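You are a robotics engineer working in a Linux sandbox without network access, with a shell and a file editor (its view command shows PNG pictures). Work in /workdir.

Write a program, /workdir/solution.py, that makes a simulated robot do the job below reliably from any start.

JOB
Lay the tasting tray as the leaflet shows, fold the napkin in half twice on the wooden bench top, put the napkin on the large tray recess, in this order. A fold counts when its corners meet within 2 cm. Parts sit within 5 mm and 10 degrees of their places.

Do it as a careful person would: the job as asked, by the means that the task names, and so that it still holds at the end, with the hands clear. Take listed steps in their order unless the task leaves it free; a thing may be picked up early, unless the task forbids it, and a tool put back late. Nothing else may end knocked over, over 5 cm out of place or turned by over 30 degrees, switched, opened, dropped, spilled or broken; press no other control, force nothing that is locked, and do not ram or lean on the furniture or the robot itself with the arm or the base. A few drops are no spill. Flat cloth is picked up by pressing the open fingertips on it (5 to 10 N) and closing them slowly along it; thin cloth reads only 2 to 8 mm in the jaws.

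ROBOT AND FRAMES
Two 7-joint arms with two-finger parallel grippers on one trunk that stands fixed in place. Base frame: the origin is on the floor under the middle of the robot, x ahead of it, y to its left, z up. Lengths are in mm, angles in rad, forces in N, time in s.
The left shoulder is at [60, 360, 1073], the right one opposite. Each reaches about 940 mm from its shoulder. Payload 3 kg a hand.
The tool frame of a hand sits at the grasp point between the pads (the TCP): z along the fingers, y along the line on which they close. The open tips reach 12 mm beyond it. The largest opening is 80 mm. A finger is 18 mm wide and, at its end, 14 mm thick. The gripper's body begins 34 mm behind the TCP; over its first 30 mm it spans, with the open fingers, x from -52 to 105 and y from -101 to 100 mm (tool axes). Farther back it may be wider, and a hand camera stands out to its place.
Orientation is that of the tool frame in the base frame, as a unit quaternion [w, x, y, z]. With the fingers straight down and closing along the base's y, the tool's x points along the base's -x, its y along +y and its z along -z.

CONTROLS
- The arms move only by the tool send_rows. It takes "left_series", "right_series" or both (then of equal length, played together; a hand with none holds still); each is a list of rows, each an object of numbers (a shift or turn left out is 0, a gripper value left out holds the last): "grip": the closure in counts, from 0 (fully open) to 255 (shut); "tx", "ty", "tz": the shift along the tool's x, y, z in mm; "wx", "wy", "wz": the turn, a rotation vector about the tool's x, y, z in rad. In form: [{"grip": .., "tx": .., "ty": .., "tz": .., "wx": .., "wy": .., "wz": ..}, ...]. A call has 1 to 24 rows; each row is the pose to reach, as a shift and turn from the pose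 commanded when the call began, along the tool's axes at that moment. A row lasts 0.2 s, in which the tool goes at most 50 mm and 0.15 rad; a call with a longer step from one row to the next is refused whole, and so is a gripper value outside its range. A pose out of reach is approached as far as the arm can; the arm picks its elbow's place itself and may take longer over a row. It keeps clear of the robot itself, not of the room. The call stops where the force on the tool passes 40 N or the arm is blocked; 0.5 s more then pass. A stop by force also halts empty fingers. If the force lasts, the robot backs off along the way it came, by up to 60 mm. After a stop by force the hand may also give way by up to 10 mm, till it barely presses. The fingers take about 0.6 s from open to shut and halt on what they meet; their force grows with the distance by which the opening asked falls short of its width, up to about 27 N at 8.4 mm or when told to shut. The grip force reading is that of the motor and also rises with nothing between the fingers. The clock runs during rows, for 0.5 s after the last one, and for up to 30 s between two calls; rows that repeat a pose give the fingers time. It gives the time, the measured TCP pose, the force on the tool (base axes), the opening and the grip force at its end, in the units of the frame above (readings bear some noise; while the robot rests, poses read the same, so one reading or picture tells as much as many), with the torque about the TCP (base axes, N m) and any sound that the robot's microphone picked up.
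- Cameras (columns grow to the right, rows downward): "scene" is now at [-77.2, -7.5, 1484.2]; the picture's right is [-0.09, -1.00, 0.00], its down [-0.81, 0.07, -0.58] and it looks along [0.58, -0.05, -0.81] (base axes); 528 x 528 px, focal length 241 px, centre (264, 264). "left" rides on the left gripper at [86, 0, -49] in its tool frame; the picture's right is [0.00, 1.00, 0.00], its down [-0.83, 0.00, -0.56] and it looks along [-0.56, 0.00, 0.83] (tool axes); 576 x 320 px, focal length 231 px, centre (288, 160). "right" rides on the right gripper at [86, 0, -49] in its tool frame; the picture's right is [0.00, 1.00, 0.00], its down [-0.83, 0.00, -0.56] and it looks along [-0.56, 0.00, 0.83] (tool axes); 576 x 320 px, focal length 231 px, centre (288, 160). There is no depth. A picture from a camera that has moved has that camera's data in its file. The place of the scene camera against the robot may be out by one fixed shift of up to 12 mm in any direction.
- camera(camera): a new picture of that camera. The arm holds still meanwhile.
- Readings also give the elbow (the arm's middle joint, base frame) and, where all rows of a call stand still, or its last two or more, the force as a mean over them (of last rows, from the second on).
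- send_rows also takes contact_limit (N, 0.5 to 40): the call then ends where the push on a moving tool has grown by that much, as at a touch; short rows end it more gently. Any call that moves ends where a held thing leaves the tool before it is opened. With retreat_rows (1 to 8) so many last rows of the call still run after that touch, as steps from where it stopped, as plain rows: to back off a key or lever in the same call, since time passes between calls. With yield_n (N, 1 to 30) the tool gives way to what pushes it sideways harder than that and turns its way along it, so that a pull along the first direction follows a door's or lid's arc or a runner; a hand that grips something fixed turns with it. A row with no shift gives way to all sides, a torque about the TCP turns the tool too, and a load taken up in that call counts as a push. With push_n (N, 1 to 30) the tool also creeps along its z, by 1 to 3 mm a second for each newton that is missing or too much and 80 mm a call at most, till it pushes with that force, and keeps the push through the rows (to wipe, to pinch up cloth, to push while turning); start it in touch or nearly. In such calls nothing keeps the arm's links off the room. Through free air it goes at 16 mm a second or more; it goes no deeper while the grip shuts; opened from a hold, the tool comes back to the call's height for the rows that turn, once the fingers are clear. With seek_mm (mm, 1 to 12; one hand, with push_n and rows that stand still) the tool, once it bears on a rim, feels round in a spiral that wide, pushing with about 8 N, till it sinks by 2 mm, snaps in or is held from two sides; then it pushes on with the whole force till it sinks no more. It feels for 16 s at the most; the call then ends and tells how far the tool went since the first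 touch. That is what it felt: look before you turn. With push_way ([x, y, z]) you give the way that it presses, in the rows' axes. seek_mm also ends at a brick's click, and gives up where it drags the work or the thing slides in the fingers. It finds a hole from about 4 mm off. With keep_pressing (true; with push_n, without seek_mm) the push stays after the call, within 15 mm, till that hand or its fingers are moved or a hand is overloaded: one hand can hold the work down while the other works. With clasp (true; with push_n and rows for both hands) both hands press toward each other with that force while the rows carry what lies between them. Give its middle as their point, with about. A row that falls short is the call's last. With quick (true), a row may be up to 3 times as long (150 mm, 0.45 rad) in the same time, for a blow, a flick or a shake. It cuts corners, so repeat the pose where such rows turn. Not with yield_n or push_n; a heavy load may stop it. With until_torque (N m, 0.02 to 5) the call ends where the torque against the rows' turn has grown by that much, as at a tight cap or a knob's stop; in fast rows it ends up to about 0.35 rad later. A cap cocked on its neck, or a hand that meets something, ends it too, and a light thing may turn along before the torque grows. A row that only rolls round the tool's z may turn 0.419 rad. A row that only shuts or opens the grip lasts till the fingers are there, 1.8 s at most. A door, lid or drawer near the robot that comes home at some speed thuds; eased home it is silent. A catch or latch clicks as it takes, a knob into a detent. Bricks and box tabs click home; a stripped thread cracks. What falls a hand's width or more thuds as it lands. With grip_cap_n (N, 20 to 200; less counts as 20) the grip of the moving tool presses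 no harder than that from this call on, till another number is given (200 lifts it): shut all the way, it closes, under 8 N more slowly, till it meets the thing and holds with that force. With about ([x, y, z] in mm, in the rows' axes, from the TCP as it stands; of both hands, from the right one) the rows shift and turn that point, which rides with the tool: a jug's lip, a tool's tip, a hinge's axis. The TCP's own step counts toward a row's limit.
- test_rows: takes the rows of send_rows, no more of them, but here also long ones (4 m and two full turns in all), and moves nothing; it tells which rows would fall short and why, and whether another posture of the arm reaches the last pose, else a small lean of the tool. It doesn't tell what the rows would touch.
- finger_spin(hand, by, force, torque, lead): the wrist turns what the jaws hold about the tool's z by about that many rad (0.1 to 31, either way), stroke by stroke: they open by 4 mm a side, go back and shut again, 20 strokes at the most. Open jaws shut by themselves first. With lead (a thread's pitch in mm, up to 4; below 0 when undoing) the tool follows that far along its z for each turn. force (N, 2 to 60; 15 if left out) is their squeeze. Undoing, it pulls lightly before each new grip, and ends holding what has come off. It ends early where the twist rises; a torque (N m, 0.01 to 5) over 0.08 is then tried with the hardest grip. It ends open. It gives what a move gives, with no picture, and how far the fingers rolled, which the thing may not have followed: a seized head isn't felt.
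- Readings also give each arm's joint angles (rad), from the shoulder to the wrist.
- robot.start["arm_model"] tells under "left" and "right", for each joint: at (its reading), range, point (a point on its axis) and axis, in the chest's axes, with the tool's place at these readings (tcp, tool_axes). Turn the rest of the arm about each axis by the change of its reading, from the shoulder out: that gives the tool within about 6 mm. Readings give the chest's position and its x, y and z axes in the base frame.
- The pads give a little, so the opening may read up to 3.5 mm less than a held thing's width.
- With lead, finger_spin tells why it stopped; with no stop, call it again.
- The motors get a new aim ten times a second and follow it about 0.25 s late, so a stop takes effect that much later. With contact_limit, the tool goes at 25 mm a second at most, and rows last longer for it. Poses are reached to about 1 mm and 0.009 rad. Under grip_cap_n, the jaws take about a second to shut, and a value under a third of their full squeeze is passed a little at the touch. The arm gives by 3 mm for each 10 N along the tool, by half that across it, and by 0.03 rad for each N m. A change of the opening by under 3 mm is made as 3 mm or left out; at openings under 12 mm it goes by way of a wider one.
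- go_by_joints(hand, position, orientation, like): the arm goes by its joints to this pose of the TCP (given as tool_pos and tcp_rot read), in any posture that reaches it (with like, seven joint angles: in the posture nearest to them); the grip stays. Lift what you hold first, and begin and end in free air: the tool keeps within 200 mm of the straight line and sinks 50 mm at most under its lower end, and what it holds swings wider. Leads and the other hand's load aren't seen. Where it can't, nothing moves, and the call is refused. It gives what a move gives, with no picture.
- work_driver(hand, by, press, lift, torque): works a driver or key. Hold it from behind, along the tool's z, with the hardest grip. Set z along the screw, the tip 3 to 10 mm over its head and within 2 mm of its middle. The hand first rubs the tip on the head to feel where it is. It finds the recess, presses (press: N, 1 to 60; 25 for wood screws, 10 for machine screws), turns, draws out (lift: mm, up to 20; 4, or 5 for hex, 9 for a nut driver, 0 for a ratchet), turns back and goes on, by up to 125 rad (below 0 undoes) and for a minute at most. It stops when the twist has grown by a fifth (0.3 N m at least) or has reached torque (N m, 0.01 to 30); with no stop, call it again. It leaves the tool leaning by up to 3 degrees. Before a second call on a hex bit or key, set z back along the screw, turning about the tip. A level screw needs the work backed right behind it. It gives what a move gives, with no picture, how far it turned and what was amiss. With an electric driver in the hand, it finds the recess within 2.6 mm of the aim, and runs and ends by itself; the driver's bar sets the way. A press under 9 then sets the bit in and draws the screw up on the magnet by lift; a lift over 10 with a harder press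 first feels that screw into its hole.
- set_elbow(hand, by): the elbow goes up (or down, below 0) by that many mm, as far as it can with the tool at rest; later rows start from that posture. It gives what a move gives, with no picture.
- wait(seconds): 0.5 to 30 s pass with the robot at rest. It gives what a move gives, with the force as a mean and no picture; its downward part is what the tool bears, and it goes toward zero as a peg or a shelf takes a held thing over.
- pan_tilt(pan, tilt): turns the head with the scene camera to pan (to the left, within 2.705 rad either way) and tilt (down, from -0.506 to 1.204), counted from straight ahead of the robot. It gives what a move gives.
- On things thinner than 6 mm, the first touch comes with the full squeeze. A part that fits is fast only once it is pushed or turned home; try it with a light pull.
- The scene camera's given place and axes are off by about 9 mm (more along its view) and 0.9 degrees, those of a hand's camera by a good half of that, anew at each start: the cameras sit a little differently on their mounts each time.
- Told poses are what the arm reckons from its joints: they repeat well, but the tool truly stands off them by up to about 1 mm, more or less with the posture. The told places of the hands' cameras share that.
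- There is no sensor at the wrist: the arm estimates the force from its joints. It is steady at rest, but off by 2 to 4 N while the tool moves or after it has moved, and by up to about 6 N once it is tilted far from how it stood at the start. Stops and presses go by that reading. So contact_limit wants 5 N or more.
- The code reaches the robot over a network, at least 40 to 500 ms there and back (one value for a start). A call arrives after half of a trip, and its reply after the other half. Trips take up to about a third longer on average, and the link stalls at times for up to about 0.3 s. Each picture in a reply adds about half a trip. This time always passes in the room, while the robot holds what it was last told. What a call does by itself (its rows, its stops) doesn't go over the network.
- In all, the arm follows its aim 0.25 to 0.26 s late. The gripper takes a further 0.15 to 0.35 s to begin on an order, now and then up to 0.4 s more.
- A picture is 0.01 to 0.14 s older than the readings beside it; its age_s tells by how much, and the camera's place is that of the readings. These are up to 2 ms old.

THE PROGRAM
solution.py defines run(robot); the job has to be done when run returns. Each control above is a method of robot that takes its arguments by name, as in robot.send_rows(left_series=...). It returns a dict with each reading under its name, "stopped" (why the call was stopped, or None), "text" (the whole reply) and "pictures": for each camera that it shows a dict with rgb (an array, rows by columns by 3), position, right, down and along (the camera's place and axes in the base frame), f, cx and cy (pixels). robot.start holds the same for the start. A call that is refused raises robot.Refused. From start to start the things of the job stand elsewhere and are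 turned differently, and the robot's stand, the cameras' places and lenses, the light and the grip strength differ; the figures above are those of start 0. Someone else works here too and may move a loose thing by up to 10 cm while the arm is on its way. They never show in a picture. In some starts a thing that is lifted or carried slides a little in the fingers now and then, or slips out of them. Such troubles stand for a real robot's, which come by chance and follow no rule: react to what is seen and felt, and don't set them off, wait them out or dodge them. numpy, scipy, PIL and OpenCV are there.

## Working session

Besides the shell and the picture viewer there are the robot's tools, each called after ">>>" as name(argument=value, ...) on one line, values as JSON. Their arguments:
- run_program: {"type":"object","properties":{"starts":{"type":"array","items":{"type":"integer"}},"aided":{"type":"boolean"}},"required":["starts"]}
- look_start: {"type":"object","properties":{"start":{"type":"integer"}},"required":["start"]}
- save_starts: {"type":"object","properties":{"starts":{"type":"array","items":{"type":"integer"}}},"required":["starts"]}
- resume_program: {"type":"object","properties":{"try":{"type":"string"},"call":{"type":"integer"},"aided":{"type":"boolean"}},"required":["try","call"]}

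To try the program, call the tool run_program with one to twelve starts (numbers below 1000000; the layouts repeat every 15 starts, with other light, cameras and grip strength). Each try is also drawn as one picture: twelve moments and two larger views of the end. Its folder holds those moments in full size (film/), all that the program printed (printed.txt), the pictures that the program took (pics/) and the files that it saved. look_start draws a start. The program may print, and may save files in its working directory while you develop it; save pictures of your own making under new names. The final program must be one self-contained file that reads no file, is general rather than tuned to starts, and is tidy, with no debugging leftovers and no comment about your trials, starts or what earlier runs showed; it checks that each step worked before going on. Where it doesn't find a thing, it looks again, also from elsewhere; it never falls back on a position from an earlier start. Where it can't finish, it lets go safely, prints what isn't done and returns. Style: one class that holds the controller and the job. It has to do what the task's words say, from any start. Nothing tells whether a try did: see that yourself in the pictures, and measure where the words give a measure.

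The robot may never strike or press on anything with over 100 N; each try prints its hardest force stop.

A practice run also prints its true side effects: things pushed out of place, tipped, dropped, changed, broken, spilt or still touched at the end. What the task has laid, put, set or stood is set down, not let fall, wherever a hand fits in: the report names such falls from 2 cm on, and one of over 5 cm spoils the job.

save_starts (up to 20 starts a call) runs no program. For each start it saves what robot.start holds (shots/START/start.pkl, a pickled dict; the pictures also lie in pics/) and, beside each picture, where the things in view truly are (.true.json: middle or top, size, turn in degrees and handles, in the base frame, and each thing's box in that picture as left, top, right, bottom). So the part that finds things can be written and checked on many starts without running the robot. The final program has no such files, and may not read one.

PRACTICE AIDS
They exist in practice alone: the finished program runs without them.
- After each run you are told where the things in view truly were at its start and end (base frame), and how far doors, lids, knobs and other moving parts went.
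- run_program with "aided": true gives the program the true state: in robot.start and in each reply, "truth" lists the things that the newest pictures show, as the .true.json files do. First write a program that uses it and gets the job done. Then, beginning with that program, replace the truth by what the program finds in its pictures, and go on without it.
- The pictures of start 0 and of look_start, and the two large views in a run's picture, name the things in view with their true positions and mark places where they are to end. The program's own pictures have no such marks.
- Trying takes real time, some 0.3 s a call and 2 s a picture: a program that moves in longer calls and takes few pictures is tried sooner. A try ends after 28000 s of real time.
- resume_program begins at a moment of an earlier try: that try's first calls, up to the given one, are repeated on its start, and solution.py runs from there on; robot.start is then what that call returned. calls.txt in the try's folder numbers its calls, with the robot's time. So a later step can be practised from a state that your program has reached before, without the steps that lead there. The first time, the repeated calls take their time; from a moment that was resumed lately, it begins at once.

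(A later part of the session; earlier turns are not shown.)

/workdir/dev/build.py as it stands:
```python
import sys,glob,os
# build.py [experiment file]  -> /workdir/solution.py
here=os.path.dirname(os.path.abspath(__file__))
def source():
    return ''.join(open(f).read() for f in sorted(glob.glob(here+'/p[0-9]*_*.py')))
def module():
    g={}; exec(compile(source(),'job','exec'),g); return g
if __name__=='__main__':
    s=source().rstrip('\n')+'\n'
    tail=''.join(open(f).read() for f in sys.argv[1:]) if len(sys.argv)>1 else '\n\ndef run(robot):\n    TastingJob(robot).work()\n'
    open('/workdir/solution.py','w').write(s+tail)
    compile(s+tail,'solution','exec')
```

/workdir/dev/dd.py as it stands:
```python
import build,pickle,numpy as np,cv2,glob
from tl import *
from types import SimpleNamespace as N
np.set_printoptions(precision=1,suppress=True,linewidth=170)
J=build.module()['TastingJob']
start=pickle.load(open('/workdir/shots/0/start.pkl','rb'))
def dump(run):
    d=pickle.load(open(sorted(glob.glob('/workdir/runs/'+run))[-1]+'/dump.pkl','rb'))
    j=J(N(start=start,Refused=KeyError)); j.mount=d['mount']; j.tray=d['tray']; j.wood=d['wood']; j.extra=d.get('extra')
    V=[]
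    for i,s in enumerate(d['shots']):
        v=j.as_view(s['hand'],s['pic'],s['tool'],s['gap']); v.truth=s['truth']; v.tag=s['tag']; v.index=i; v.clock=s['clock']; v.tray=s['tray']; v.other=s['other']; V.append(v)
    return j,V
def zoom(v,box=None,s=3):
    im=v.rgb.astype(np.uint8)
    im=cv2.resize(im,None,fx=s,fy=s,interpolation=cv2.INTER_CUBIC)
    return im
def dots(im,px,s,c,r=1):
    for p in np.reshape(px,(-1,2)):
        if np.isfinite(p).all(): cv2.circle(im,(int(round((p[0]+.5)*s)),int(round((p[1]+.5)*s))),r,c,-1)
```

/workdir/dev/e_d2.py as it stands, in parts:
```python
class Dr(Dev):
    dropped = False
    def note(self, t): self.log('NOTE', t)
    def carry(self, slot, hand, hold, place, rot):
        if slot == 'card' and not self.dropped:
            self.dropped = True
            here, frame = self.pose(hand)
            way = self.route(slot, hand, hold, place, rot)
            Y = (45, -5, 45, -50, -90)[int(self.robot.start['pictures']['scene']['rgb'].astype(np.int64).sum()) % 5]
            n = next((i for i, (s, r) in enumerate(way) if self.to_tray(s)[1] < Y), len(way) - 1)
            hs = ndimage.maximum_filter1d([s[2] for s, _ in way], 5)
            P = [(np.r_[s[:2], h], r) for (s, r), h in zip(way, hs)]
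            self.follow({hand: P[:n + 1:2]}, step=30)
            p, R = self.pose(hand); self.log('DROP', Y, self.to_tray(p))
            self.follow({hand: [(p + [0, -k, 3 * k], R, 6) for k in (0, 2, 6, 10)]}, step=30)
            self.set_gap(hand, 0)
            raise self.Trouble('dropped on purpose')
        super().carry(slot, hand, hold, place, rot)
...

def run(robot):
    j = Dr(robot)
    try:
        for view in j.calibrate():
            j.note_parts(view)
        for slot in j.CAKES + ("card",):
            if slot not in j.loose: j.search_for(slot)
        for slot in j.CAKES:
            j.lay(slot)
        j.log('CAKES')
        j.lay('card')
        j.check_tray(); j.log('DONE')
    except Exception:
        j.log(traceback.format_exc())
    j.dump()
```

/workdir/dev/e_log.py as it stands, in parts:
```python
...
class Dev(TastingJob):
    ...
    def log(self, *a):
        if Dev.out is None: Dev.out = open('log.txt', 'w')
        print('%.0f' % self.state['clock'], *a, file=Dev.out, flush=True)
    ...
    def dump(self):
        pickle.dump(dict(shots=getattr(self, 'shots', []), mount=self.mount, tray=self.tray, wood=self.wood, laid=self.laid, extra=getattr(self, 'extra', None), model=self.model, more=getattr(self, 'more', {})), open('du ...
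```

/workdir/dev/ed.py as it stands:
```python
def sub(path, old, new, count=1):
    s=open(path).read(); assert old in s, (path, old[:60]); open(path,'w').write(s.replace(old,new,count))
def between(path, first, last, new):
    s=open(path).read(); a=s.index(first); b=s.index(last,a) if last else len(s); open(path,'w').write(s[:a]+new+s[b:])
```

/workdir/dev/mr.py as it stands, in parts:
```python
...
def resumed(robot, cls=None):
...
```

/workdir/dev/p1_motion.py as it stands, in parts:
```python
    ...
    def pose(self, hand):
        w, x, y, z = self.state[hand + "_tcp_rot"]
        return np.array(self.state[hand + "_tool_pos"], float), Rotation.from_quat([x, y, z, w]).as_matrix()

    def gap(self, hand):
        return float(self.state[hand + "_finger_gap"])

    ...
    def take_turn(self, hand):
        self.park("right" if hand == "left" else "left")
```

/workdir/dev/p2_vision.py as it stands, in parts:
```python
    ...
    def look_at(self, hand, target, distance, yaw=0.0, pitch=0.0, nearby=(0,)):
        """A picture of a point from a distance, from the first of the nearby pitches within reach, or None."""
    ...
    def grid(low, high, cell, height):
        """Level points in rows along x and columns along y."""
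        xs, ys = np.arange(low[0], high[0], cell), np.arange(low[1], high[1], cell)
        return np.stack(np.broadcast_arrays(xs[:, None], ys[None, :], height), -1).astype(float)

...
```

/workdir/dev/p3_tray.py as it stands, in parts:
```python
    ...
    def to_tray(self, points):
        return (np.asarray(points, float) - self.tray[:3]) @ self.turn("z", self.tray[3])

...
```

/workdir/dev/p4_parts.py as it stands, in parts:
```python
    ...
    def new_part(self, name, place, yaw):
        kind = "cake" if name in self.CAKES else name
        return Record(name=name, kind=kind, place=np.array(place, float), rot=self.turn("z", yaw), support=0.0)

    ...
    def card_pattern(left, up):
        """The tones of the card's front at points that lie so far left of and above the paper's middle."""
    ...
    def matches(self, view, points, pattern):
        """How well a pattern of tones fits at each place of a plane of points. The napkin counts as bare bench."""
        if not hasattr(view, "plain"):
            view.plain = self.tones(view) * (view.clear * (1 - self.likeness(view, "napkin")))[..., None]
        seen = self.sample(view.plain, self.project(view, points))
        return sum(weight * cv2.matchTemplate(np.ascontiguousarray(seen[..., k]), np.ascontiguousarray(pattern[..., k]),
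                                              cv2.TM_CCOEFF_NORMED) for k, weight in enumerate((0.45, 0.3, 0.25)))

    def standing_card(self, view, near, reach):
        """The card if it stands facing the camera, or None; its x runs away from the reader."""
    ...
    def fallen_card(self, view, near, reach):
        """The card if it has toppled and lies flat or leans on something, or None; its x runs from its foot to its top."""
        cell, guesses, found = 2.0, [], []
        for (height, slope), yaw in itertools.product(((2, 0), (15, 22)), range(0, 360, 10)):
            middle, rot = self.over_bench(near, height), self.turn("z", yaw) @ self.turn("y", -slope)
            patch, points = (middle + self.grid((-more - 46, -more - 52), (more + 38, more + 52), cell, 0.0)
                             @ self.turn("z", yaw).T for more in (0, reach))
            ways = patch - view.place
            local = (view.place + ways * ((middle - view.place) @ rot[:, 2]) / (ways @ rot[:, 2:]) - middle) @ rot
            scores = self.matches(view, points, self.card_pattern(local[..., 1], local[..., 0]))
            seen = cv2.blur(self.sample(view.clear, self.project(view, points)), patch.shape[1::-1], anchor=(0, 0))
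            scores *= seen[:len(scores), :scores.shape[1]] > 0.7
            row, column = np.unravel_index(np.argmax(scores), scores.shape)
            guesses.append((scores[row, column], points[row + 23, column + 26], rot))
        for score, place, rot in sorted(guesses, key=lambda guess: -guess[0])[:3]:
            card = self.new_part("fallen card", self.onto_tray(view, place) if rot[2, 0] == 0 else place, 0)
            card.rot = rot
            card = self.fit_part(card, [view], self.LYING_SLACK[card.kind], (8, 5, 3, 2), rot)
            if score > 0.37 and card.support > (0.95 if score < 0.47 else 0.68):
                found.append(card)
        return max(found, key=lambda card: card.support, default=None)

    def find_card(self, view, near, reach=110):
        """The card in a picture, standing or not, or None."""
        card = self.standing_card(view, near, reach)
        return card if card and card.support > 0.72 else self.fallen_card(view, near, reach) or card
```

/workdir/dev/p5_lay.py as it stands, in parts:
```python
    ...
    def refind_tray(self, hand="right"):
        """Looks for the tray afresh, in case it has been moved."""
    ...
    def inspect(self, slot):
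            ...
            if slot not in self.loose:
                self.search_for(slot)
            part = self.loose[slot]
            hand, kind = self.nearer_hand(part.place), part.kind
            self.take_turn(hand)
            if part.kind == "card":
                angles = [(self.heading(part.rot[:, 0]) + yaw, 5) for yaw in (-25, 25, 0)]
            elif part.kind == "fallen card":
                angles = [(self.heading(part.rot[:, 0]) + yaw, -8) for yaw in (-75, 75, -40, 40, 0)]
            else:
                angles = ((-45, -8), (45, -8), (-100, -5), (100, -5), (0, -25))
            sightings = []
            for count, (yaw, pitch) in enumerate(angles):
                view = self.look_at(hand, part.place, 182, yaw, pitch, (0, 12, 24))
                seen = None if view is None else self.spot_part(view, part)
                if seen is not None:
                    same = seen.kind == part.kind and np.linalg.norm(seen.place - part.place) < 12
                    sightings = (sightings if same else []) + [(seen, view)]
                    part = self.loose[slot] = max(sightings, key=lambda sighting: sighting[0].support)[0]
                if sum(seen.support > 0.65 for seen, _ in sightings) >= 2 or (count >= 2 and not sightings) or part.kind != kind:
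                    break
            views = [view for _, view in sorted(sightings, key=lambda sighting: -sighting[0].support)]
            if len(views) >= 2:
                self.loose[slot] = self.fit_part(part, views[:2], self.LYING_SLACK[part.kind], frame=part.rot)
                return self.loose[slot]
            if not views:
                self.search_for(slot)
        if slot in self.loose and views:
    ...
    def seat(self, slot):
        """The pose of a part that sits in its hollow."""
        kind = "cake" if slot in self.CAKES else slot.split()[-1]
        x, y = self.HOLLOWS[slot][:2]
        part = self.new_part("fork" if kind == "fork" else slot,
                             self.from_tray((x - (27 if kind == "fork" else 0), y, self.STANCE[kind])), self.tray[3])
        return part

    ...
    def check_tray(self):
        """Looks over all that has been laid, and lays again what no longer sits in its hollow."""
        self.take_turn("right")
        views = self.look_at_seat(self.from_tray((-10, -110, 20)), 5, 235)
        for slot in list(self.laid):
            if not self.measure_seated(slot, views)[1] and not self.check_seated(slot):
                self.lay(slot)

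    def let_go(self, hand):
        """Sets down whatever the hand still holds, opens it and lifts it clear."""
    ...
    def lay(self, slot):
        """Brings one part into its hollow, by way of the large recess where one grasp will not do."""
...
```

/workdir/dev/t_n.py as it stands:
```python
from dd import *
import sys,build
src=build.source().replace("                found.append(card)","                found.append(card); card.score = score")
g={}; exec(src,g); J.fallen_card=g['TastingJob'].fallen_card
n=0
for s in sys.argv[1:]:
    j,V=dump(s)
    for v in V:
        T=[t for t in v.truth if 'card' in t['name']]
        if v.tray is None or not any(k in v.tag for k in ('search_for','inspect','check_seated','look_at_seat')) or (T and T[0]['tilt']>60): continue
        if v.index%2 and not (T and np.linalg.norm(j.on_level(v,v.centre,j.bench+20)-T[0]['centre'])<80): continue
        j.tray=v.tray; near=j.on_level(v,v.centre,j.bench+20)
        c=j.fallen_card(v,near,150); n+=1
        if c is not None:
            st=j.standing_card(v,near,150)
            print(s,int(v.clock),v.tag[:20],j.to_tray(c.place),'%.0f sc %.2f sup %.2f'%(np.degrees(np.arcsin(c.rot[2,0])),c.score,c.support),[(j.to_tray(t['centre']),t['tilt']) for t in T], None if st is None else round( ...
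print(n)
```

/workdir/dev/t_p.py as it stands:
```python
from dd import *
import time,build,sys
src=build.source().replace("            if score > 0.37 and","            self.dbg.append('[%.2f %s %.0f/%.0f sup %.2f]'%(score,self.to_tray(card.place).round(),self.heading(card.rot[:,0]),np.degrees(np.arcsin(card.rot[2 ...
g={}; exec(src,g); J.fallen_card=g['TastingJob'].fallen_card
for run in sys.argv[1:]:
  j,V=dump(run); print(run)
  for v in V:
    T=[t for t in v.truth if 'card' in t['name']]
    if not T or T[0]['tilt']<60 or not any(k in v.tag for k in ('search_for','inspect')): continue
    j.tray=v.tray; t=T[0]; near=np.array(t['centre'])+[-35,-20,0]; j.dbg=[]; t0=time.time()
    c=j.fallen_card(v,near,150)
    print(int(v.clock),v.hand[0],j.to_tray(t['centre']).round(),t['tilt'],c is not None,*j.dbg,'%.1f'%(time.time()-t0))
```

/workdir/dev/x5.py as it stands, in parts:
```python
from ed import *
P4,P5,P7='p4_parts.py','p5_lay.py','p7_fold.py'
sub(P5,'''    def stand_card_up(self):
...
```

```bash
cd /workdir/dev; python3 - <<'E'
from ed import *
sub('p4_parts.py','''            if score > 0.37 and card.support > (0.95 if score < 0.47 else 0.68):
                found.append(card)''','''            paper = self.grid((-24, -41), (24.1, 41.1), cell, 0.0)
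            face = self.matches(view, card.place + paper @ card.rot.T, self.card_pattern(paper[..., 1], paper[..., 0]))[0, 0]
            if score > 0.37 and card.support > (0.68 if face > 0.5 else 0.82 if score > 0.55 else 0.95):
                found.append(card)''')
sub('p4_parts.py','''        return card if card and card.support > 0.72 else self.fallen_card(view, near, reach) or card''','''        fallen = None if card and card.support > 0.72 else self.fallen_card(view, near, reach)
        return fallen if fallen and (card is None or fallen.support > 0.82) else card''')
E
sed -i 's/card.score = score"/card.score = score; card.face = face"/; s/%.0f sc %.2f sup %.2f.%(np.degrees(np.arcsin(c.rot\[2,0\])),c.score,/%.0f sc %.2f face %.2f sup %.2f'"'"'%(np.degrees(np.arcsin(c.rot[2,0])),c.score,c.face,/; s/^            print(s,int/            if st is None or st.support<0.72: print(s,int/' t_n.py
sed -i "s/self.dbg.append('\[%.2f %s/self.dbg.append('[f%.2f %.2f %s/; s/%(score,self/%(face,score,self/" t_p.py
(python3 t_n.py 063_start46 063_start48 063_start49 063_start50 064_start12 064_start19 063_start51 063_start53  064_start28 064_start7 > /tmp/n1.txt &  python3 t_p.py 064_start1 064_start4 063_start52 063_start47 064_start16 > /tmp/n2.txt; wait); cat /tmp/n1.txt | cut -c1-200; cut -c1-125 /tmp/n2.txt
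```

```text
220
064_start1
377 r [68. 49.  3.] 94 True [f0.84 0.63 [74. 49.  4.] -2/-7 sup 0.90] [f0.84 0.53 [74. 49.  4.] -2/-7 sup 0.92] [f0.84 0.50 [
381 r [68. 49.  3.] 94 True [f0.67 0.62 [68. 47. 11.] 0/-8 sup 0.92] [f0.67 0.54 [69. 47. 11.] 0/-8 sup 0.92] [f0.67 0.50 [68
385 r [68. 49.  3.] 94 False [f0.26 0.53 [79. 45.  2.] 2/-6 sup 0.83] [f0.27 0.48 [79. 45.  1.] -1/-6 sup 0.85] [f0.45 0.46 [
389 r [68. 49.  3.] 94 False [f-0.06 0.51 [75. 38.  2.] 6/-2 sup 0.77] [f-0.04 0.46 [74. 39.  2.] 8/-2 sup 0.78] [f-0.03 0.45
393 r [68. 49.  3.] 94 False [f0.16 0.38 [77. 22.  1.] 180/1 sup 0.50] [f0.17 0.38 [77. 23.  1.] 177/2 sup 0.50] [f-0.01 0.38
396 r [68. 49.  3.] 94 False [f0.18 0.40 [ 8. 22.  2.] 180/4 sup 0.37] [f0.20 0.39 [ 5. 24.  0.] 175/-3 sup 0.34] [f-0.02 0.3
404 l [68. 49.  3.] 94 True [f0.71 0.53 [79. 47.  1.] -2/-6 sup 0.92] [f0.71 0.47 [79. 46.  1.] -2/-6 sup 0.92] [f0.27 0.46 [
409 l [68. 49.  3.] 94 False [f-0.07 0.39 [ 70. 162.   2.] 177/3 sup 0.52] [f-0.06 0.39 [-57. 178.   1.] -91/0 sup 0.55] [f0.
413 l [68. 49.  3.] 94 False [f0.03 0.51 [72. 43.  3.] 6/-1 sup 0.78] [f0.03 0.48 [72. 43.  3.] 6/-1 sup 0.78] [f0.02 0.46 [7
416 l [68. 49.  3.] 94 False [f0.07 0.48 [73. 45.  3.] 4/-1 sup 0.80] [f0.07 0.45 [73. 45.  3.] 4/-1 sup 0.80] [f0.06 0.43 [7
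064_start4
466 r [ 110. -100.    6.] 99 True [f0.76 0.65 [ 117. -100.    6.] 2/-13 sup 1.00] [f0.76 0.60 [ 117. -100.    6.] 2/-13 sup 1
470 r [ 110. -100.    6.] 99 True [f0.76 0.61 [ 120. -101.    3.] 1/-12 sup 0.98] [f0.75 0.59 [ 120. -101.    3.] 1/-12 sup 0
477 r [ 110. -100.    6.] 99 True [f0.79 0.61 [120. -99.   2.] 5/-11 sup 1.00] [f0.79 0.56 [120. -99.   2.] 5/-11 sup 1.00] [
528 r [120. -66.   3.] 108 True [f0.60 0.47 [132. -66.  -3.] 5/-21 sup 0.98] [f0.60 0.46 [133. -66.  -4.] 5/-21 sup 0.98] [f0
531 r [120. -66.   3.] 108 False [f0.00 0.39 [72. 46.  2.] -176/0 sup 0.49] [f0.11 0.38 [203.   6.  -3.] 2/12 sup 0.80] [f-0.
535 r [120. -66.   3.] 108 False [f-0.02 0.38 [-55.  32.   4.] 94/-0 sup 0.57] [f-0.07 0.38 [75. 46.  1.] -177/1 sup 0.50] [f
539 r [120. -66.   3.] 108 False [f-0.00 0.37 [200.   2.   1.] -4/16 sup 0.76] [f-0.00 0.36 [200.   3.   1.] -5/16 sup 0.74] 
542 r [120. -66.   3.] 108 False [f-0.01 0.36 [203.  41.   1.] 3/17 sup 0.82] [f-0.14 0.35 [-76.  46.   3.] 6/-5 sup 0.51] [f
548 l [120. -66.   3.] 108 False [f-0.01 0.39 [57. 32.  1.] 92/-1 sup 0.48] [f-0.02 0.37 [72. 52.  2.] -179/1 sup 0.52] [f-0.
556 r [120. -66.   3.] 108 False [f-0.06 0.39 [-74.  51.   2.] -2/-3 sup 0.81] [f-0.06 0.39 [-73.  51.   2.] -3/-3 sup 0.80] 
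563 l [120. -66.   3.] 108 False [f0.01 0.40 [-55.  34.   2.] 94/0 sup 0.48] [f-0.04 0.38 [52. 32.  2.] 96/1 sup 0.47] [f-0.0
567 l [120. -66.   3.] 108 False [f-0.10 0.38 [73. 50.  1.] -180/1 sup 0.51] [f-0.02 0.38 [57. 31.  1.] 92/-1 sup 0.48] [f-0.
063_start52
330 r [85. 36.  9.] 90 True [f0.80 0.63 [91. 35. 10.] 0/-4 sup 1.00] [f0.80 0.61 [91. 35.  9.] 0/-3 sup 1.00] [f0.80 0.58 [91
333 r [85. 36.  9.] 90 True [f0.85 0.63 [93. 35.  7.] -1/-2 sup 1.00] [f0.85 0.57 [93. 35.  7.] -1/-2 sup 1.00] [f0.85 0.55 [
339 r [85. 36.  9.] 90 True [f0.84 0.58 [95. 36.  6.] 2/-2 sup 1.00] [f0.84 0.57 [94. 36.  6.] 2/-2 sup 1.00] [f0.84 0.51 [95
342 r [85. 36.  9.] 90 True [f0.34 0.66 [95. 35.  9.] 1/3 sup 0.88] [f0.34 0.59 [96. 35.  9.] 1/3 sup 0.89] [f0.35 0.59 [95. 
063_start47
321 r [54. 46.  4.] 94 True [f0.65 0.57 [58. 48.  6.] -1/-8 sup 0.75] [f0.18 0.54 [61. 46. 11.] 2/17 sup 0.75] [f0.17 0.44 [6
324 r [54. 46.  4.] 94 False [f0.14 0.66 [57. 42. 18.] -5/8 sup 0.70] [f0.21 0.61 [61. 46. 10.] -2/16 sup 0.70] [f0.14 0.56 [
328 r [54. 46.  4.] 94 True [f0.90 0.60 [60. 48.  2.] 1/-3 sup 0.91] [f0.90 0.52 [60. 48.  2.] 1/-3 sup 0.91] [f0.90 0.50 [60
335 r [54. 46.  4.] 94 True [f0.25 0.64 [58. 52. 11.] 3/3 sup 0.95] [f0.82 0.53 [63. 46.  1.] -1/-6 sup 0.96] [f0.25 0.51 [58
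064_start16
277 l [-161.  362.   -6.] 94 True [f0.54 0.80 [-153.  364.   -4.] 11/2 sup 0.89] [f0.49 0.69 [-155.  364.   -1.] 11/2 sup 0.8
281 l [-161.  362.   -6.] 94 True [f0.90 0.82 [-155.  363.   -6.] 10/-4 sup 0.93] [f0.65 0.70 [-155.  368.    7.] 10/-3 sup 0
288 l [-161.  362.   -6.] 94 True [f0.89 0.81 [-155.  362.   -7.] 10/-4 sup 1.00] [f0.73 0.72 [-154.  358.    5.] 10/-3 sup 0
294 l [-161.  362.   -6.] 94 True [f0.88 0.79 [-155.  364.   -7.] 10/-5 sup 1.00] [f0.83 0.66 [-154.  364.   -5.] 10/-3 sup 0
353 l [-295.  403.   -8.] 98 True [f0.88 0.77 [-302.  401.   -9.] -180/-9 sup 1.00] [f0.88 0.68 [-302.  401.   -9.] -180/-9 s
361 l [-295.  403.   -8.] 98 True [f0.85 0.74 [-301.  403.   -9.] -180/-9 sup 0.96] [f0.85 0.67 [-301.  403.   -9.] -180/-9 s
```

```bash
cd /workdir/dev; python3 - <<'E'
from ed import *
sub('p4_parts.py','''                found.append(card)
        return max(found, key=lambda card: card.support, default=None)''','''                found.append((card.support + face / 2, card))
        return max(found, key=lambda entry: entry[0], default=(0, None))[1]''')
E
ls -t e_*.py | head -8; cat e_d1.py | head -60; grep -n "NOTE" /workdir/runs/063_start52/log.txt /workdir/runs/064_start1/log.txt; grep -n "seated card False" /workdir/runs/064_start4/log.txt
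```

```text
e_f1.py
e_d2.py
e_tmp.py
e_c3.py
e_c2.py
e_q.py
e_6.py
e_cloth.py
/workdir/runs/063_start52/log.txt:29:320 NOTE the card did not get to its place in the fingers
/workdir/runs/063_start52/log.txt:60:519 NOTE the napkin slipped out of the fingers
/workdir/runs/063_start52/log.txt:87:762 NOTE the napkin is out of reach
/workdir/runs/063_start52/log.txt:91:769 NOTE the napkin is out of reach
/workdir/runs/064_start1/log.txt:12:141 NOTE the raspberry did not get to its place in the fingers
/workdir/runs/064_start1/log.txt:34:366 NOTE dropped on purpose
39:463 seated card False [ 0.4 -2.4  0.3] 0.38 err [-29.2  -3.5  27.7] yaw 1 tilt 99/22cat: e_d1.py: No such file or directory
```

```bash
cd /workdir/dev; python3 - <<'E'
s=open('e_d2.py').read()
s=s[:s.index('def run(robot)')].replace('dropped = False','dropped = True')
s+='''def run(robot):
    j = resumed(robot, Dr)
    try:
        j.laid = {k: v for k, v in j.laid.items() if k in j.CAKES}
        j.lane = None
        p = j.pose('right')[0]
        j.loose['card'] = j.new_part('card', np.r_[p[:2], j.bench + 40], 0) if j.gap('right') < 20 else j.seat('card')
        if j.gap('right') < 20: j.let_go('right')
        j.take_turn('right'); j.refind_tray()
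        j.lay('card')
        j.check_tray(); j.log('DONE')
    except Exception:
        j.log(traceback.format_exc())
    j.dump()
'''
open('e_d3.py','w').write(s)
E
python3 mr.py 'TROUBLE|seated card False' e_d3.py 063_start52 064_start1 064_start4; grep -n TROUBLE /workdir/runs/063_start52/log.txt
```

```text
063_start52 (183, 320.1, 'camera')
064_start1 (194, 366.2, 'camera')
064_start4 (239, 463.8, 'camera')
28:320 TROUBLE the card did not get to its place in the fingers
```

>>> resume_program(try="063_start52", call=183, aided=true)

```text
start 52: the program ran to its end; ended at 342 s after 15 calls; force stops 0; side effects: none; picture: runs/066_start52/film.png
truly, at the start (base frame, mm): tasting tray middle [794.0, -166.0, 747.0], turned -90.0 degrees; flavour card middle [689.0, 221.0, 773.0], turned -78.0 degrees; iced petit four middle [616.0, -33.0, 763.0], turned -145.0 degrees; iced petit four middle [582.0, 67.0, 762.0], turned -64.0 degrees; iced petit four middle [627.0, -160.0, 763.0], turned -86.0 degrees; iced petit four middle [726.0, 132.0, 757.0], turned -85.0 degrees; cake fork middle [601.0, -288.0, 746.0], turned 2.0 degrees; cake fork middle [645.0, -303.0, 746.0], turned -1.0 degrees; napkin middle [819.0, 261.0, 756.0], its own corners [[786.0, 373.0, 741.0], [776.0, 286.0, 741.0], [840.0, 144.0, 741.0], [935.0, 329.0, 741.0]], 37% lying open; wooden bench top top [874.0, 420.0, 740.0], turned -90.0 degrees; large tray recess top [794.0, -64.0, 749.0], turned -90.0 degrees; clothes peg middle [642.0, 445.0, 748.0], turned -10.0 degrees; sample plate middle [626.0, -44.0, 743.0], turned -89.0 degrees
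truly, at the end (base frame, mm): tasting tray middle [794.0, -166.0, 747.0], turned -90.0 degrees; flavour card middle [879.0, -131.0, 757.0], turned -90.0 degrees; iced petit four middle [807.0, -210.0, 766.0], turned 180.0 degrees; iced petit four middle [807.0, -275.0, 767.0], turned -90.0 degrees; iced petit four middle [737.0, -208.0, 766.0], turned -90.0 degrees; iced petit four middle [736.0, -275.0, 766.0], turned -180.0 degrees; cake fork middle [601.0, -288.0, 746.0], turned 2.0 degrees; cake fork middle [645.0, -303.0, 746.0], turned -1.0 degrees; napkin middle [819.0, 261.0, 756.0], its own corners [[786.0, 373.0, 741.0], [776.0, 286.0, 741.0], [840.0, 144.0, 741.0], [935.0, 329.0, 741.0]], 37% lying open; wooden bench top top [874.0, 420.0, 740.0], turned -90.0 degrees; large tray recess top [794.0, -64.0, 749.0], turned -90.0 degrees; leaflet middle [1024.0, -72.0, 873.0], turned -91.0 degrees; sample plate middle [626.0, -44.0, 743.0], turned -89.0 degrees; clothes peg middle [642.0, 445.0, 748.0], turned -10.0 degrees
```

>>> resume_program(try="064_start1", call=194, aided=true)

```text
start 1: the program ran to its end; ended at 391 s after 15 calls; force stops 0; side effects: none; picture: runs/067_start1/film.png
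truly, at the start (base frame, mm): tasting tray middle [841.0, -161.0, 747.0], turned -91.0 degrees; flavour card middle [689.0, 194.0, 773.0], turned -77.0 degrees; iced petit four middle [628.0, -146.0, 763.0], turned 91.0 degrees; iced petit four middle [603.0, 19.0, 761.0], turned -89.0 degrees; iced petit four middle [671.0, -231.0, 763.0], turned 85.0 degrees; iced petit four middle [628.0, -49.0, 763.0], turned 78.0 degrees; cake fork middle [594.0, -339.0, 746.0], turned 163.0 degrees; cake fork middle [692.0, -365.0, 746.0], turned 1.0 degrees; napkin middle [769.0, 231.0, 757.0], its own corners [[746.0, 321.0, 742.0], [732.0, 242.0, 749.0], [831.0, 117.0, 741.0], [781.0, 278.0, 761.0]], 25% lying open; wooden bench top top [874.0, 370.0, 740.0], turned -90.0 degrees; large tray recess top [843.0, -59.0, 749.0], turned -91.0 degrees; clothes peg middle [642.0, 395.0, 748.0], turned -10.0 degrees; sample plate middle [654.0, -90.0, 743.0], turned -91.0 degrees
truly, at the end (base frame, mm): tasting tray middle [841.0, -161.0, 747.0], turned -91.0 degrees; flavour card middle [910.0, -113.0, 752.0], turned -91.0 degrees; iced petit four middle [853.0, -204.0, 766.0], turned 89.0 degrees; iced petit four middle [852.0, -270.0, 767.0], turned 178.0 degrees; iced petit four middle [784.0, -203.0, 766.0], turned 89.0 degrees; iced petit four middle [781.0, -269.0, 766.0], turned 89.0 degrees; cake fork middle [594.0, -339.0, 746.0], turned 163.0 degrees; cake fork middle [692.0, -365.0, 746.0], turned 1.0 degrees; napkin middle [769.0, 231.0, 757.0], its own corners [[746.0, 321.0, 742.0], [732.0, 242.0, 749.0], [831.0, 117.0, 741.0], [781.0, 278.0, 761.0]], 25% lying open; wooden bench top top [874.0, 370.0, 740.0], turned -90.0 degrees; large tray recess top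 [843.0, -59.0, 749.0], turned -91.0 degrees; sample plate middle [654.0, -90.0, 743.0], turned -91.0 degrees; leaflet middle [1085.0, -53.0, 873.0], turned -90.0 degrees; clothes peg middle [642.0, 395.0, 748.0], turned -10.0 degrees
```

>>> resume_program(try="064_start4", call=239, aided=true)

```text
start 4: the program ran to its end; ended at 538 s after 35 calls; force stops 1, the hardest at 40 N; side effects: none; picture: runs/068_start4/film.png
truly, at the start (base frame, mm): tasting tray middle [800.0, -234.0, 747.0], turned -87.0 degrees; flavour card middle [593.0, 83.0, 773.0], turned -107.0 degrees; iced petit four middle [627.0, -184.0, 763.0], turned -86.0 degrees; iced petit four middle [728.0, 38.0, 758.0], turned -138.0 degrees; iced petit four middle [600.0, -265.0, 763.0], turned -76.0 degrees; iced petit four middle [575.0, -31.0, 761.0], turned -74.0 degrees; cake fork middle [597.0, -411.0, 746.0], turned 11.0 degrees; cake fork middle [645.0, -391.0, 746.0], turned 6.0 degrees; napkin middle [822.0, 156.0, 758.0], its own corners [[801.0, 248.0, 741.0], [767.0, 168.0, 741.0], [824.0, -15.0, 741.0], [858.0, 207.0, 743.0]], 31% lying open; wooden bench top top [874.0, 320.0, 740.0], turned -90.0 degrees; large tray recess top [794.0, -133.0, 749.0], turned -87.0 degrees; sample plate middle [627.0, -145.0, 743.0], turned -90.0 degrees; clothes peg middle [642.0, 345.0, 748.0], turned -10.0 degrees
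truly, at the end (base frame, mm): tasting tray middle [801.0, -232.0, 747.0], turned -86.0 degrees; flavour card middle [923.0, -316.0, 753.0], turned -84.0 degrees; iced petit four middle [814.0, -274.0, 766.0], turned 94.0 degrees; iced petit four middle [819.0, -339.0, 767.0], turned 3.0 degrees; iced petit four middle [746.0, -279.0, 766.0], turned 94.0 degrees; iced petit four middle [750.0, -344.0, 766.0], turned -176.0 degrees; cake fork middle [597.0, -411.0, 746.0], turned 11.0 degrees; cake fork middle [645.0, -391.0, 746.0], turned 6.0 degrees; napkin middle [822.0, 156.0, 758.0], its own corners [[801.0, 248.0, 741.0], [767.0, 168.0, 741.0], [824.0, -15.0, 741.0], [858.0, 207.0, 743.0]], 31% lying open; wooden bench top top [874.0, 320.0, 740.0], turned -90.0 degrees; large tray recess top [795.0, -130.0, 749.0], turned -86.0 degrees; leaflet middle [1058.0, -50.0, 873.0], turned -89.0 degrees; sample plate middle [627.0, -145.0, 743.0], turned -90.0 degrees; clothes peg middle [642.0, 345.0, 748.0], turned -10.0 degrees
```

```bash
cd /workdir/runs; for d in $(ls -d 066_* 067_* 068_*); do echo "== $d"; grep -vE "route|^  File|^    " $d/log.txt | cut -c1-190; done
```

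```text
== 066_start52
320   card before release [84.6 35.8  8.5] 90 [37.   8.9 80.3]
330 search card
338 search card
341 Traceback (most recent call last):
<run_path>.TastingJob.Trouble: the card could not be measured

== 067_start1
366   card before release [67.6 49.4  3.2] 94 [ 12.4  40.2 111.8]
379 search card
383 search card
387 search card
390 Traceback (most recent call last):
<run_path>.TastingJob.Trouble: the card could not be measured

== 068_start4
484 inspect card [ 923.8 -326.9  753. ] 0.96 FALLEN err [ 3.3  0.8 -0.8] yaw 3/3 slope -12/-9
497 DRAW from [ 118.4 -100.     4.3]
517   STOP row 15 (right hand): F changed by as mu z [(778.9, [0.0, -0.3, 1.5])]
520   STOP row 13 (right hand): F passed its limit z [(778.3, [0.3, -0.4, 2.5])]
524 DRAWN True [118.2 -53.4   4.3] [ 2.7  0.1 -9.6]
537 inspect card [ 932.  -314.8  750.9] 0.93 FALLEN err [ 3.6  0.8 -0.3] yaw 5/6 slope -18/-15
537 DRAW from [127.3 -88.4   2.2]
537 DRAWN False [127.3 -88.4   2.2] [ 2.8  0.1 -9.6]
537 Traceback (most recent call last):
<run_path>.TastingJob.Trouble: the card is out of reach
```

```bash
cd /workdir/dev; cat > t_q.py <<'E'
from dd import *
import sys
for run in sys.argv[1:]:
  j,V=dump(run); print(run)
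  for v in V:
    T=[t for t in v.truth if 'card' in t['name']]
    if not T: print(int(v.clock),v.tag,'no card'); continue
    j.tray=v.tray; t=T[0]; near=np.array(t['centre'])
    st=j.standing_card(v,near,110); c=j.fallen_card(v,near,110)
    print(int(v.clock),v.tag[:22],j.to_tray(t['centre']).round(),'cam',j.to_tray(v.place).round(),None if st is None else (j.to_tray(st.place).round(),round(st.support,2)), None if c is None else (j.to_tray(c.place).round(),round(c.support,2)))
E
python3 t_q.py 066_start52 067_start1; cat /workdir/runs/066_start52/calls.txt | tail -16
```

```text
066_start52
320 set_gap/let_go [85. 36.  9.] cam [ 23. -77. 128.] None (array([92., 36.,  7.]), 1.0)
327 refind_tray [85. 36.  9.] cam [-164.  -20.  306.] (array([63., 33., 39.]), 0.78) (array([94., 35.,  6.]), 0.98)
330 inspect/inspect/lay [85. 36.  9.] cam [-66.  57. 172.] None (array([94., 35., 10.]), 0.89)
334 search_for/search_for/ [85. 36.  9.] cam [-94.  36. 205.] (array([64., 34., 39.]), 0.56) (array([95., 35., 10.]), 0.88)
337 inspect/inspect/lay [85. 36.  9.] cam [-42.  80. 179.] None (array([91., 36.,  9.]), 1.0)
341 search_for/search_for/ [85. 36.  9.] cam [-97.  35. 204.] None (array([92., 35.,  9.]), 0.76)
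067_start1
366 set_gap/let_go [68. 49.  3.] cam [ -5. -46. 156.] None None
375 refind_tray [68. 49.  3.] cam [-163.  -22.  306.] (array([45., 42., 39.]), 0.82) None
378 inspect/inspect/lay [68. 49.  3.] cam [-93.  86. 171.] None (array([75., 49.,  4.]), 0.9)
383 search_for/search_for/ [68. 49.  3.] cam [-113.   45.  205.] None (array([69., 47., 10.]), 0.94)
386 search_for/search_for/ [68. 49.  3.] cam [-118.   43.  204.] None (array([68., 46., 12.]), 0.88)
390 search_for/search_for/ [68. 49.  3.] cam [-120.   43.  205.] None (array([74., 48.,  4.]), 0.81)
183 320.1 s camera
184 320.4 s camera
185 321.6 s send_rows
186 322.7 s send_rows
187 324.2 s send_rows
188 325.1 s send_rows
189 327.9 s go_by_joints
190 328.1 s camera
191 330.3 s send_rows
192 330.5 s camera
193 334.2 s send_rows
194 334.4 s camera
195 337.7 s send_rows
196 337.9 s camera
197 341.3 s send_rows
198 341.5 s camera
```

```bash
cd /workdir/dev; python3 - <<'E'
from ed import *
sub('p5_lay.py','''for yaw in (-75, 75, -40, 40, 0)]''','''for yaw in (-75, 75, -40, 40)]
                angles += [(yaw, 0) for yaw in (-25, 25, 0)]''')
sub('p5_lay.py','''            sightings = []
            for count, (yaw, pitch) in enumerate(angles):
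                view = self.look_at(hand, part.place, 182, yaw, pitch, (0, 12, 24))
                seen''','''            sightings, looks = [], 0
            for yaw, pitch in angles:
                view = self.look_at(hand, part.place, 182, yaw, pitch, (0, 12, 24))
                looks += view is not None
                seen''')
sub('p5_lay.py','''or (count >= 2 and not sightings) or''','''or (looks >= 3 and not sightings) or''')
E
python3 mr.py 'TROUBLE|seated card False' e_d3.py 063_start52 064_start1
```

```text
063_start52 (183, 320.1, 'camera')
064_start1 (194, 366.2, 'camera')
```

>>> resume_program(try="063_start52", call=183, aided=true)

```text
start 52: the program ran to its end; ended at 619 s after 164 calls; force stops 0; side effects: none; picture: runs/069_start52/film.png
truly, at the start (base frame, mm): tasting tray middle [794.0, -166.0, 747.0], turned -90.0 degrees; flavour card middle [689.0, 221.0, 773.0], turned -78.0 degrees; iced petit four middle [616.0, -33.0, 763.0], turned -145.0 degrees; iced petit four middle [582.0, 67.0, 762.0], turned -64.0 degrees; iced petit four middle [627.0, -160.0, 763.0], turned -86.0 degrees; iced petit four middle [726.0, 132.0, 757.0], turned -85.0 degrees; cake fork middle [601.0, -288.0, 746.0], turned 2.0 degrees; cake fork middle [645.0, -303.0, 746.0], turned -1.0 degrees; napkin middle [819.0, 261.0, 756.0], its own corners [[786.0, 373.0, 741.0], [776.0, 286.0, 741.0], [840.0, 144.0, 741.0], [935.0, 329.0, 741.0]], 37% lying open; wooden bench top top [874.0, 420.0, 740.0], turned -90.0 degrees; large tray recess top [794.0, -64.0, 749.0], turned -90.0 degrees; clothes peg middle [642.0, 445.0, 748.0], turned -10.0 degrees; sample plate middle [626.0, -44.0, 743.0], turned -89.0 degrees
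truly, at the end (base frame, mm): tasting tray middle [785.0, -158.0, 747.0], turned -88.0 degrees; flavour card middle [867.0, -258.0, 782.0], turned -88.0 degrees; iced petit four middle [799.0, -201.0, 766.0], turned -179.0 degrees; iced petit four middle [801.0, -266.0, 767.0], turned -89.0 degrees; iced petit four middle [729.0, -201.0, 766.0], turned -89.0 degrees; iced petit four middle [730.0, -268.0, 766.0], turned -178.0 degrees; cake fork middle [601.0, -288.0, 746.0], turned 2.0 degrees; cake fork middle [645.0, -303.0, 746.0], turned -1.0 degrees; napkin middle [819.0, 261.0, 756.0], its own corners [[786.0, 373.0, 741.0], [776.0, 286.0, 741.0], [840.0, 144.0, 741.0], [935.0, 329.0, 741.0]], 37% lying open; wooden bench top top [874.0, 420.0, 740.0], turned -90.0 degrees; large tray recess top [783.0, -56.0, 749.0], turned -88.0 degrees; sample plate middle [626.0, -44.0, 743.0], turned -89.0 degrees; clothes peg middle [642.0, 445.0, 748.0], turned -10.0 degrees; leaflet middle [1024.0, -72.0, 873.0], turned -91.0 degrees
```

>>> resume_program(try="064_start1", call=194, aided=true)

```text
start 1: the program ran to its end; ended at 680 s after 148 calls; force stops 0; side effects: none; picture: runs/070_start1/film.png
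truly, at the start (base frame, mm): tasting tray middle [841.0, -161.0, 747.0], turned -91.0 degrees; flavour card middle [689.0, 194.0, 773.0], turned -77.0 degrees; iced petit four middle [628.0, -146.0, 763.0], turned 91.0 degrees; iced petit four middle [603.0, 19.0, 761.0], turned -89.0 degrees; iced petit four middle [671.0, -231.0, 763.0], turned 85.0 degrees; iced petit four middle [628.0, -49.0, 763.0], turned 78.0 degrees; cake fork middle [594.0, -339.0, 746.0], turned 163.0 degrees; cake fork middle [692.0, -365.0, 746.0], turned 1.0 degrees; napkin middle [769.0, 231.0, 757.0], its own corners [[746.0, 321.0, 742.0], [732.0, 242.0, 749.0], [831.0, 117.0, 741.0], [781.0, 278.0, 761.0]], 25% lying open; wooden bench top top [874.0, 370.0, 740.0], turned -90.0 degrees; large tray recess top [843.0, -59.0, 749.0], turned -91.0 degrees; clothes peg middle [642.0, 395.0, 748.0], turned -10.0 degrees; sample plate middle [654.0, -90.0, 743.0], turned -91.0 degrees
truly, at the end (base frame, mm): tasting tray middle [841.0, -161.0, 747.0], turned -91.0 degrees; flavour card middle [918.0, -262.0, 782.0], turned -91.0 degrees; iced petit four middle [853.0, -204.0, 766.0], turned 89.0 degrees; iced petit four middle [852.0, -270.0, 767.0], turned 178.0 degrees; iced petit four middle [783.0, -203.0, 766.0], turned 89.0 degrees; iced petit four middle [781.0, -268.0, 766.0], turned 89.0 degrees; cake fork middle [594.0, -339.0, 746.0], turned 163.0 degrees; cake fork middle [692.0, -365.0, 746.0], turned 1.0 degrees; napkin middle [769.0, 231.0, 757.0], its own corners [[746.0, 321.0, 742.0], [732.0, 242.0, 749.0], [831.0, 117.0, 741.0], [781.0, 278.0, 761.0]], 25% lying open; wooden bench top top [874.0, 370.0, 740.0], turned -90.0 degrees; large tray recess top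 [843.0, -59.0, 749.0], turned -91.0 degrees; sample plate middle [654.0, -90.0, 743.0], turned -91.0 degrees; clothes peg middle [642.0, 395.0, 748.0], turned -10.0 degrees; leaflet middle [1085.0, -53.0, 873.0], turned -90.0 degrees
```

```bash
cd /workdir/runs; for d in $(ls -d 069_* 070_*); do echo "== $d"; grep -vE "route|^  File|^    " $d/log.txt | cut -c1-190; done
```

```text
== 069_start52
320   card before release [84.6 35.8  8.5] 90 [37.3  9.  80.1]
341 inspect card [ 886.9 -131.7  756.4] 0.97 FALLEN err [ 2.2 -0.8 -0.3] yaw 1/0 slope -3/0
352 DRAW from [92.4 34.9  8. ]
369   STOP row 15 (right hand): F changed by as mu z [(776.0, [-1.1, -0.6, 2.0])]
379 DRAWN True [10.4 89.4  8. ] [ 2.   0.5 -9.8]
388 inspect card [ 862.5 -110.5  753.9] 0.96 FALLEN err [ 0.8 -0.7 -0.2] yaw 2/2 slope 1/1
407   STOP row 21 (right hand): F changed by as mu z [(769.0, [-1.3, -1.3, 2.6])]
410 pick card right True cost 17.2 [-33.5   0.   14.5] pitch 16 lean 0 gap 10.9 17.2
432   carried card 10.9 FALLEN err [ 0.8 -1.   2. ] yaw -90/270 slope -0/1
442   STOP row 14 (right hand): F changed by as mu z [(759.9, [-0.5, -1.1, 2.4])]
462 inspect card [623.3 214.4 744. ] 1.00 FALLEN err [-0.7  0.1  1.4] yaw -89/-89 slope -4/-4
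476   STOP row 21 (left hand): F changed by as muc z [(757.0, [0.0, -0.3, 1.3])]
479   holding True 11.2 [([625.0, 220.0, 743.0], 93, -179.0)]
479 pick card left True cost 0.0 [-33.5   0.   14.5] pitch 0 lean 0 gap 11.2 18.8
485   holding True 11.2 [([556.0, 264.0, 759.0], 94, 90.0)]
485   carried card 11.2 FALLEN err [-1.  -0.2  0.7] yaw 180/180 slope -0/-4
485   holding True 11.2 [([556.0, 264.0, 759.0], 94, 90.0)]
497 STAND
518   holding True 1.7 [([617.0, 264.0, 781.0], 1, 90.0)]
530   STOP row 10 (left hand): F changed by as muc z [(800.6, [1.0, 0.6, 1.0])]
540 inspect card [616.9 265.2 779.7] 0.88 err [-1.   0.2  1.2] yaw -0 tilt 0/1
562 pick card right True cost 2.0 [-0.  -0.4  9.8] pitch -16 lean 17 gap 1.7 17.8
573   carried card 1.7 err [-0.1  1.1  0.1] yaw -0 tilt 17/17
583   carried card 1.7 err [-0.6  0.7  0.6] yaw -1 tilt 17/17
613 seated card True [ 0.6 -2.3 -0.1] 0.82 err [-0.4 -0.1 -0.3] yaw -0 tilt 0/1
619 seated lemon True [-0.2 -0.7  0.6] 0.88 err [-0.9 -0.2  0.1] yaw -0 tilt 0/1
619 seated raspberry True [-0.1  0.5  1.2] 0.78 err [-1.2 -0.1 -0.3] yaw -0 tilt 0/1
619 seated pistachio True [0.3 0.5 0.2] 0.87 err [-0.5 -0.7 -0.3] yaw -0 tilt 0/1
619 seated chocolate True [-0.4 -0.3  0.3] 0.85 err [-0.6 -0.6 -0.2] yaw 0 tilt 0/2
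619 seated card True [ 0.6 -2.2  1.2] 0.62 err [-0.7 -0.1  1. ] yaw -1 tilt 0/1
619 DONE
== 070_start1
366   card before release [67.6 49.4  3.2] 94 [ 12.1  40.4 111.5]
391 inspect card [ 916.9 -118.   753.1] 0.78 FALLEN err [ 1.2 -5.2  1.7] yaw 2/-1 slope -7/-4
405 DRAW from [74.3 44.5  4.3]
434 DRAWN True [ 9.7 91.2  4.3] [ 3.9  1.1 -9.1]
448 inspect card [855.5 -66.3 752. ] 0.91 FALLEN err [ 1.8 -0.2  0.7] yaw -1/0 slope -7/-4
448 DRAW from [11.9 95.   3.2]
462   STOP row 15 (right hand): F changed by as mu z [(773.1, [1.1, -0.7, 1.0])]
467 DRAWN True [ 7.5 91.8  3.2] [ 2.   0.7 -9.8]
500 inspect card [851.8 -69.9 751. ] 0.95 FALLEN err [ 3.2  0.2 -0.3] yaw -0/0 slope -6/-4
517   STOP row 21 (right hand): F changed by as mu z [(768.1, [1.0, -1.7, 0.8])]
520 pick card right True cost 3.2 [-33.5   0.   14.5] pitch 16 lean 0 gap 11.1 19.6
535   carried card 10.8 FALLEN err [ 0.4 -0.6  1.9] yaw -180/180 slope -0/-1
544   STOP row 15 (right hand): F changed by as mu z [(760.0, [-0.5, 1.6, 0.5])]
548 STAND
572   holding True 1.6 [([619.0, 167.0, 783.0], 6, 90.0)]
584   STOP row 7 (left hand): F changed by as much z [(804.0, [-0.1, -0.3, 0.1])]
596 inspect card [618.3 158.  779.5] 0.98 err [-1.7  0.   1. ] yaw 1 tilt 0/0
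620 pick card right True cost 1.0 [0.  0.6 9.2] pitch 0 lean 21 gap 1.6 22.8
630   carried card 1.6 err [-0.1 -0.3  0.3] yaw -0 tilt 21/21
672 seated card True [0.5 0.2 0. ] 0.86 err [-0.  -0.3  0.1] yaw -0 tilt 0/1
679 seated lemon True [ 0.7 -0.2  0.1] 0.77 err [ 0.1 -0.4 -0. ] yaw 0 tilt 0/2
679 seated raspberry True [ 0.1 -0.1  1.3] 0.85 err [-0.7 -0.3  0.1] yaw -1 tilt 0/3
679 seated pistachio True [ 0.7  0.2 -0. ] 0.87 err [ 0.   0.3 -0.2] yaw 0 tilt 0/1
679 seated chocolate True [ 0.   0.1 -0.5] 0.79 err [ 0.1 -0.8 -0.7] yaw -0 tilt 0/0
679 seated card True [0.2 0.3 0. ] 0.61 err [-0.5 -0.2  0.1] yaw 0 tilt 0/1
679 DONE
```

```bash
cd /workdir/dev; python3 build.py; cp ../solution.py final_v1.py
wc ../solution.py; awk 'length>125' ../solution.py | wc -l; tail -75 ../solution.py
```

```text
  2343  15910 135729 ../solution.py
10

    def is_folded(self, outline, long):
        shape = self.rectangle(outline)
        return -14 < shape.long - long < 22 and -14 < shape.short - self.SIDE / 2 < 18 and shape.fill > 0.85

    def is_neat_strip(self, outline, leeway):
        return self.is_folded(outline, self.SIDE) and (self.strip_flaws(outline) < np.array([14, 5, 16]) * leeway).all()

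    def do_napkin(self):
        """Works the napkin on, step by step. Each step begins with a look at what the last one has left."""
        for hand in self.HANDS:
            self.set_gap(hand, 80, grip_cap_n=200)
        self.survey_bench()
        state, turns, failures = "heap", 0, 0
        for count in range(self.ROUNDS):
            leeway = 1 + max(count - 6, 0) / 55
            try:
                outline = self.survey_napkin(160 if count else 215)
                if state in ("square", "turned") and self.is_folded(outline, self.SIDE / 2):
                    if state == "square":
                        outline, state = self.turn_square(outline), "turned"
                    self.carry_napkin(outline)
                    if self.centre_napkin() < 24 * leeway:
                        return
                    state = "heap"
                elif state == "strip" and self.is_neat_strip(outline, leeway):
                    state = "square" if self.second_fold(outline) < 18 * leeway else "heap"
                elif state == "smooth" and (holds := self.middle_holds(outline, leeway)):
                    self.first_fold(holds)
                    state = "strip"
                elif state != "heap" and turns < 5 and (holds := self.hem_holds(outline)):
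                    self.turn_over(holds)
                    state, turns = "smooth", turns + 1
                elif aim := self.rim_hold(outline):
                    state, turns = "heap", 0
                    self.spread_napkin(aim)
                    state = "spread"
                else:
                    state = "heap"
                    self.fetch_napkin(outline)
                failures = 0
            except self.setbacks as trouble:
                self.note(trouble)
                self.put_napkin_down()
                failures += 1
                state = state if failures < 2 else "heap"
        raise self.Trouble("the napkin could not be folded")

    # ------------------------------------------------------------------ the job

    def note(self, trouble):
        print(f"Trying again, as {trouble}.")

    def hands_clear(self):
        """Sets down whatever is still held and takes both hands away from the bench."""
        for hand in self.HANDS:
            if self.tray is not None and self.gap(hand) < 60:
                self.let_go(hand)
            self.park(hand)

    def work(self):
        steps = [("lay the tray", lambda: self.lay_tray(self.calibrate())),
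                 ("fold the napkin and put it in the large recess", self.do_napkin),
                 ("see that the tray is still as it was laid", self.check_tray)]
        try:
            while steps:
                steps[0][1]()
                steps.pop(0)
        except self.setbacks as trouble:
            print(f"Not done, as {trouble}: {'; '.join(name for name, _ in steps)}.")
        self.hands_clear()


def run(robot):
    TastingJob(robot).work()
```

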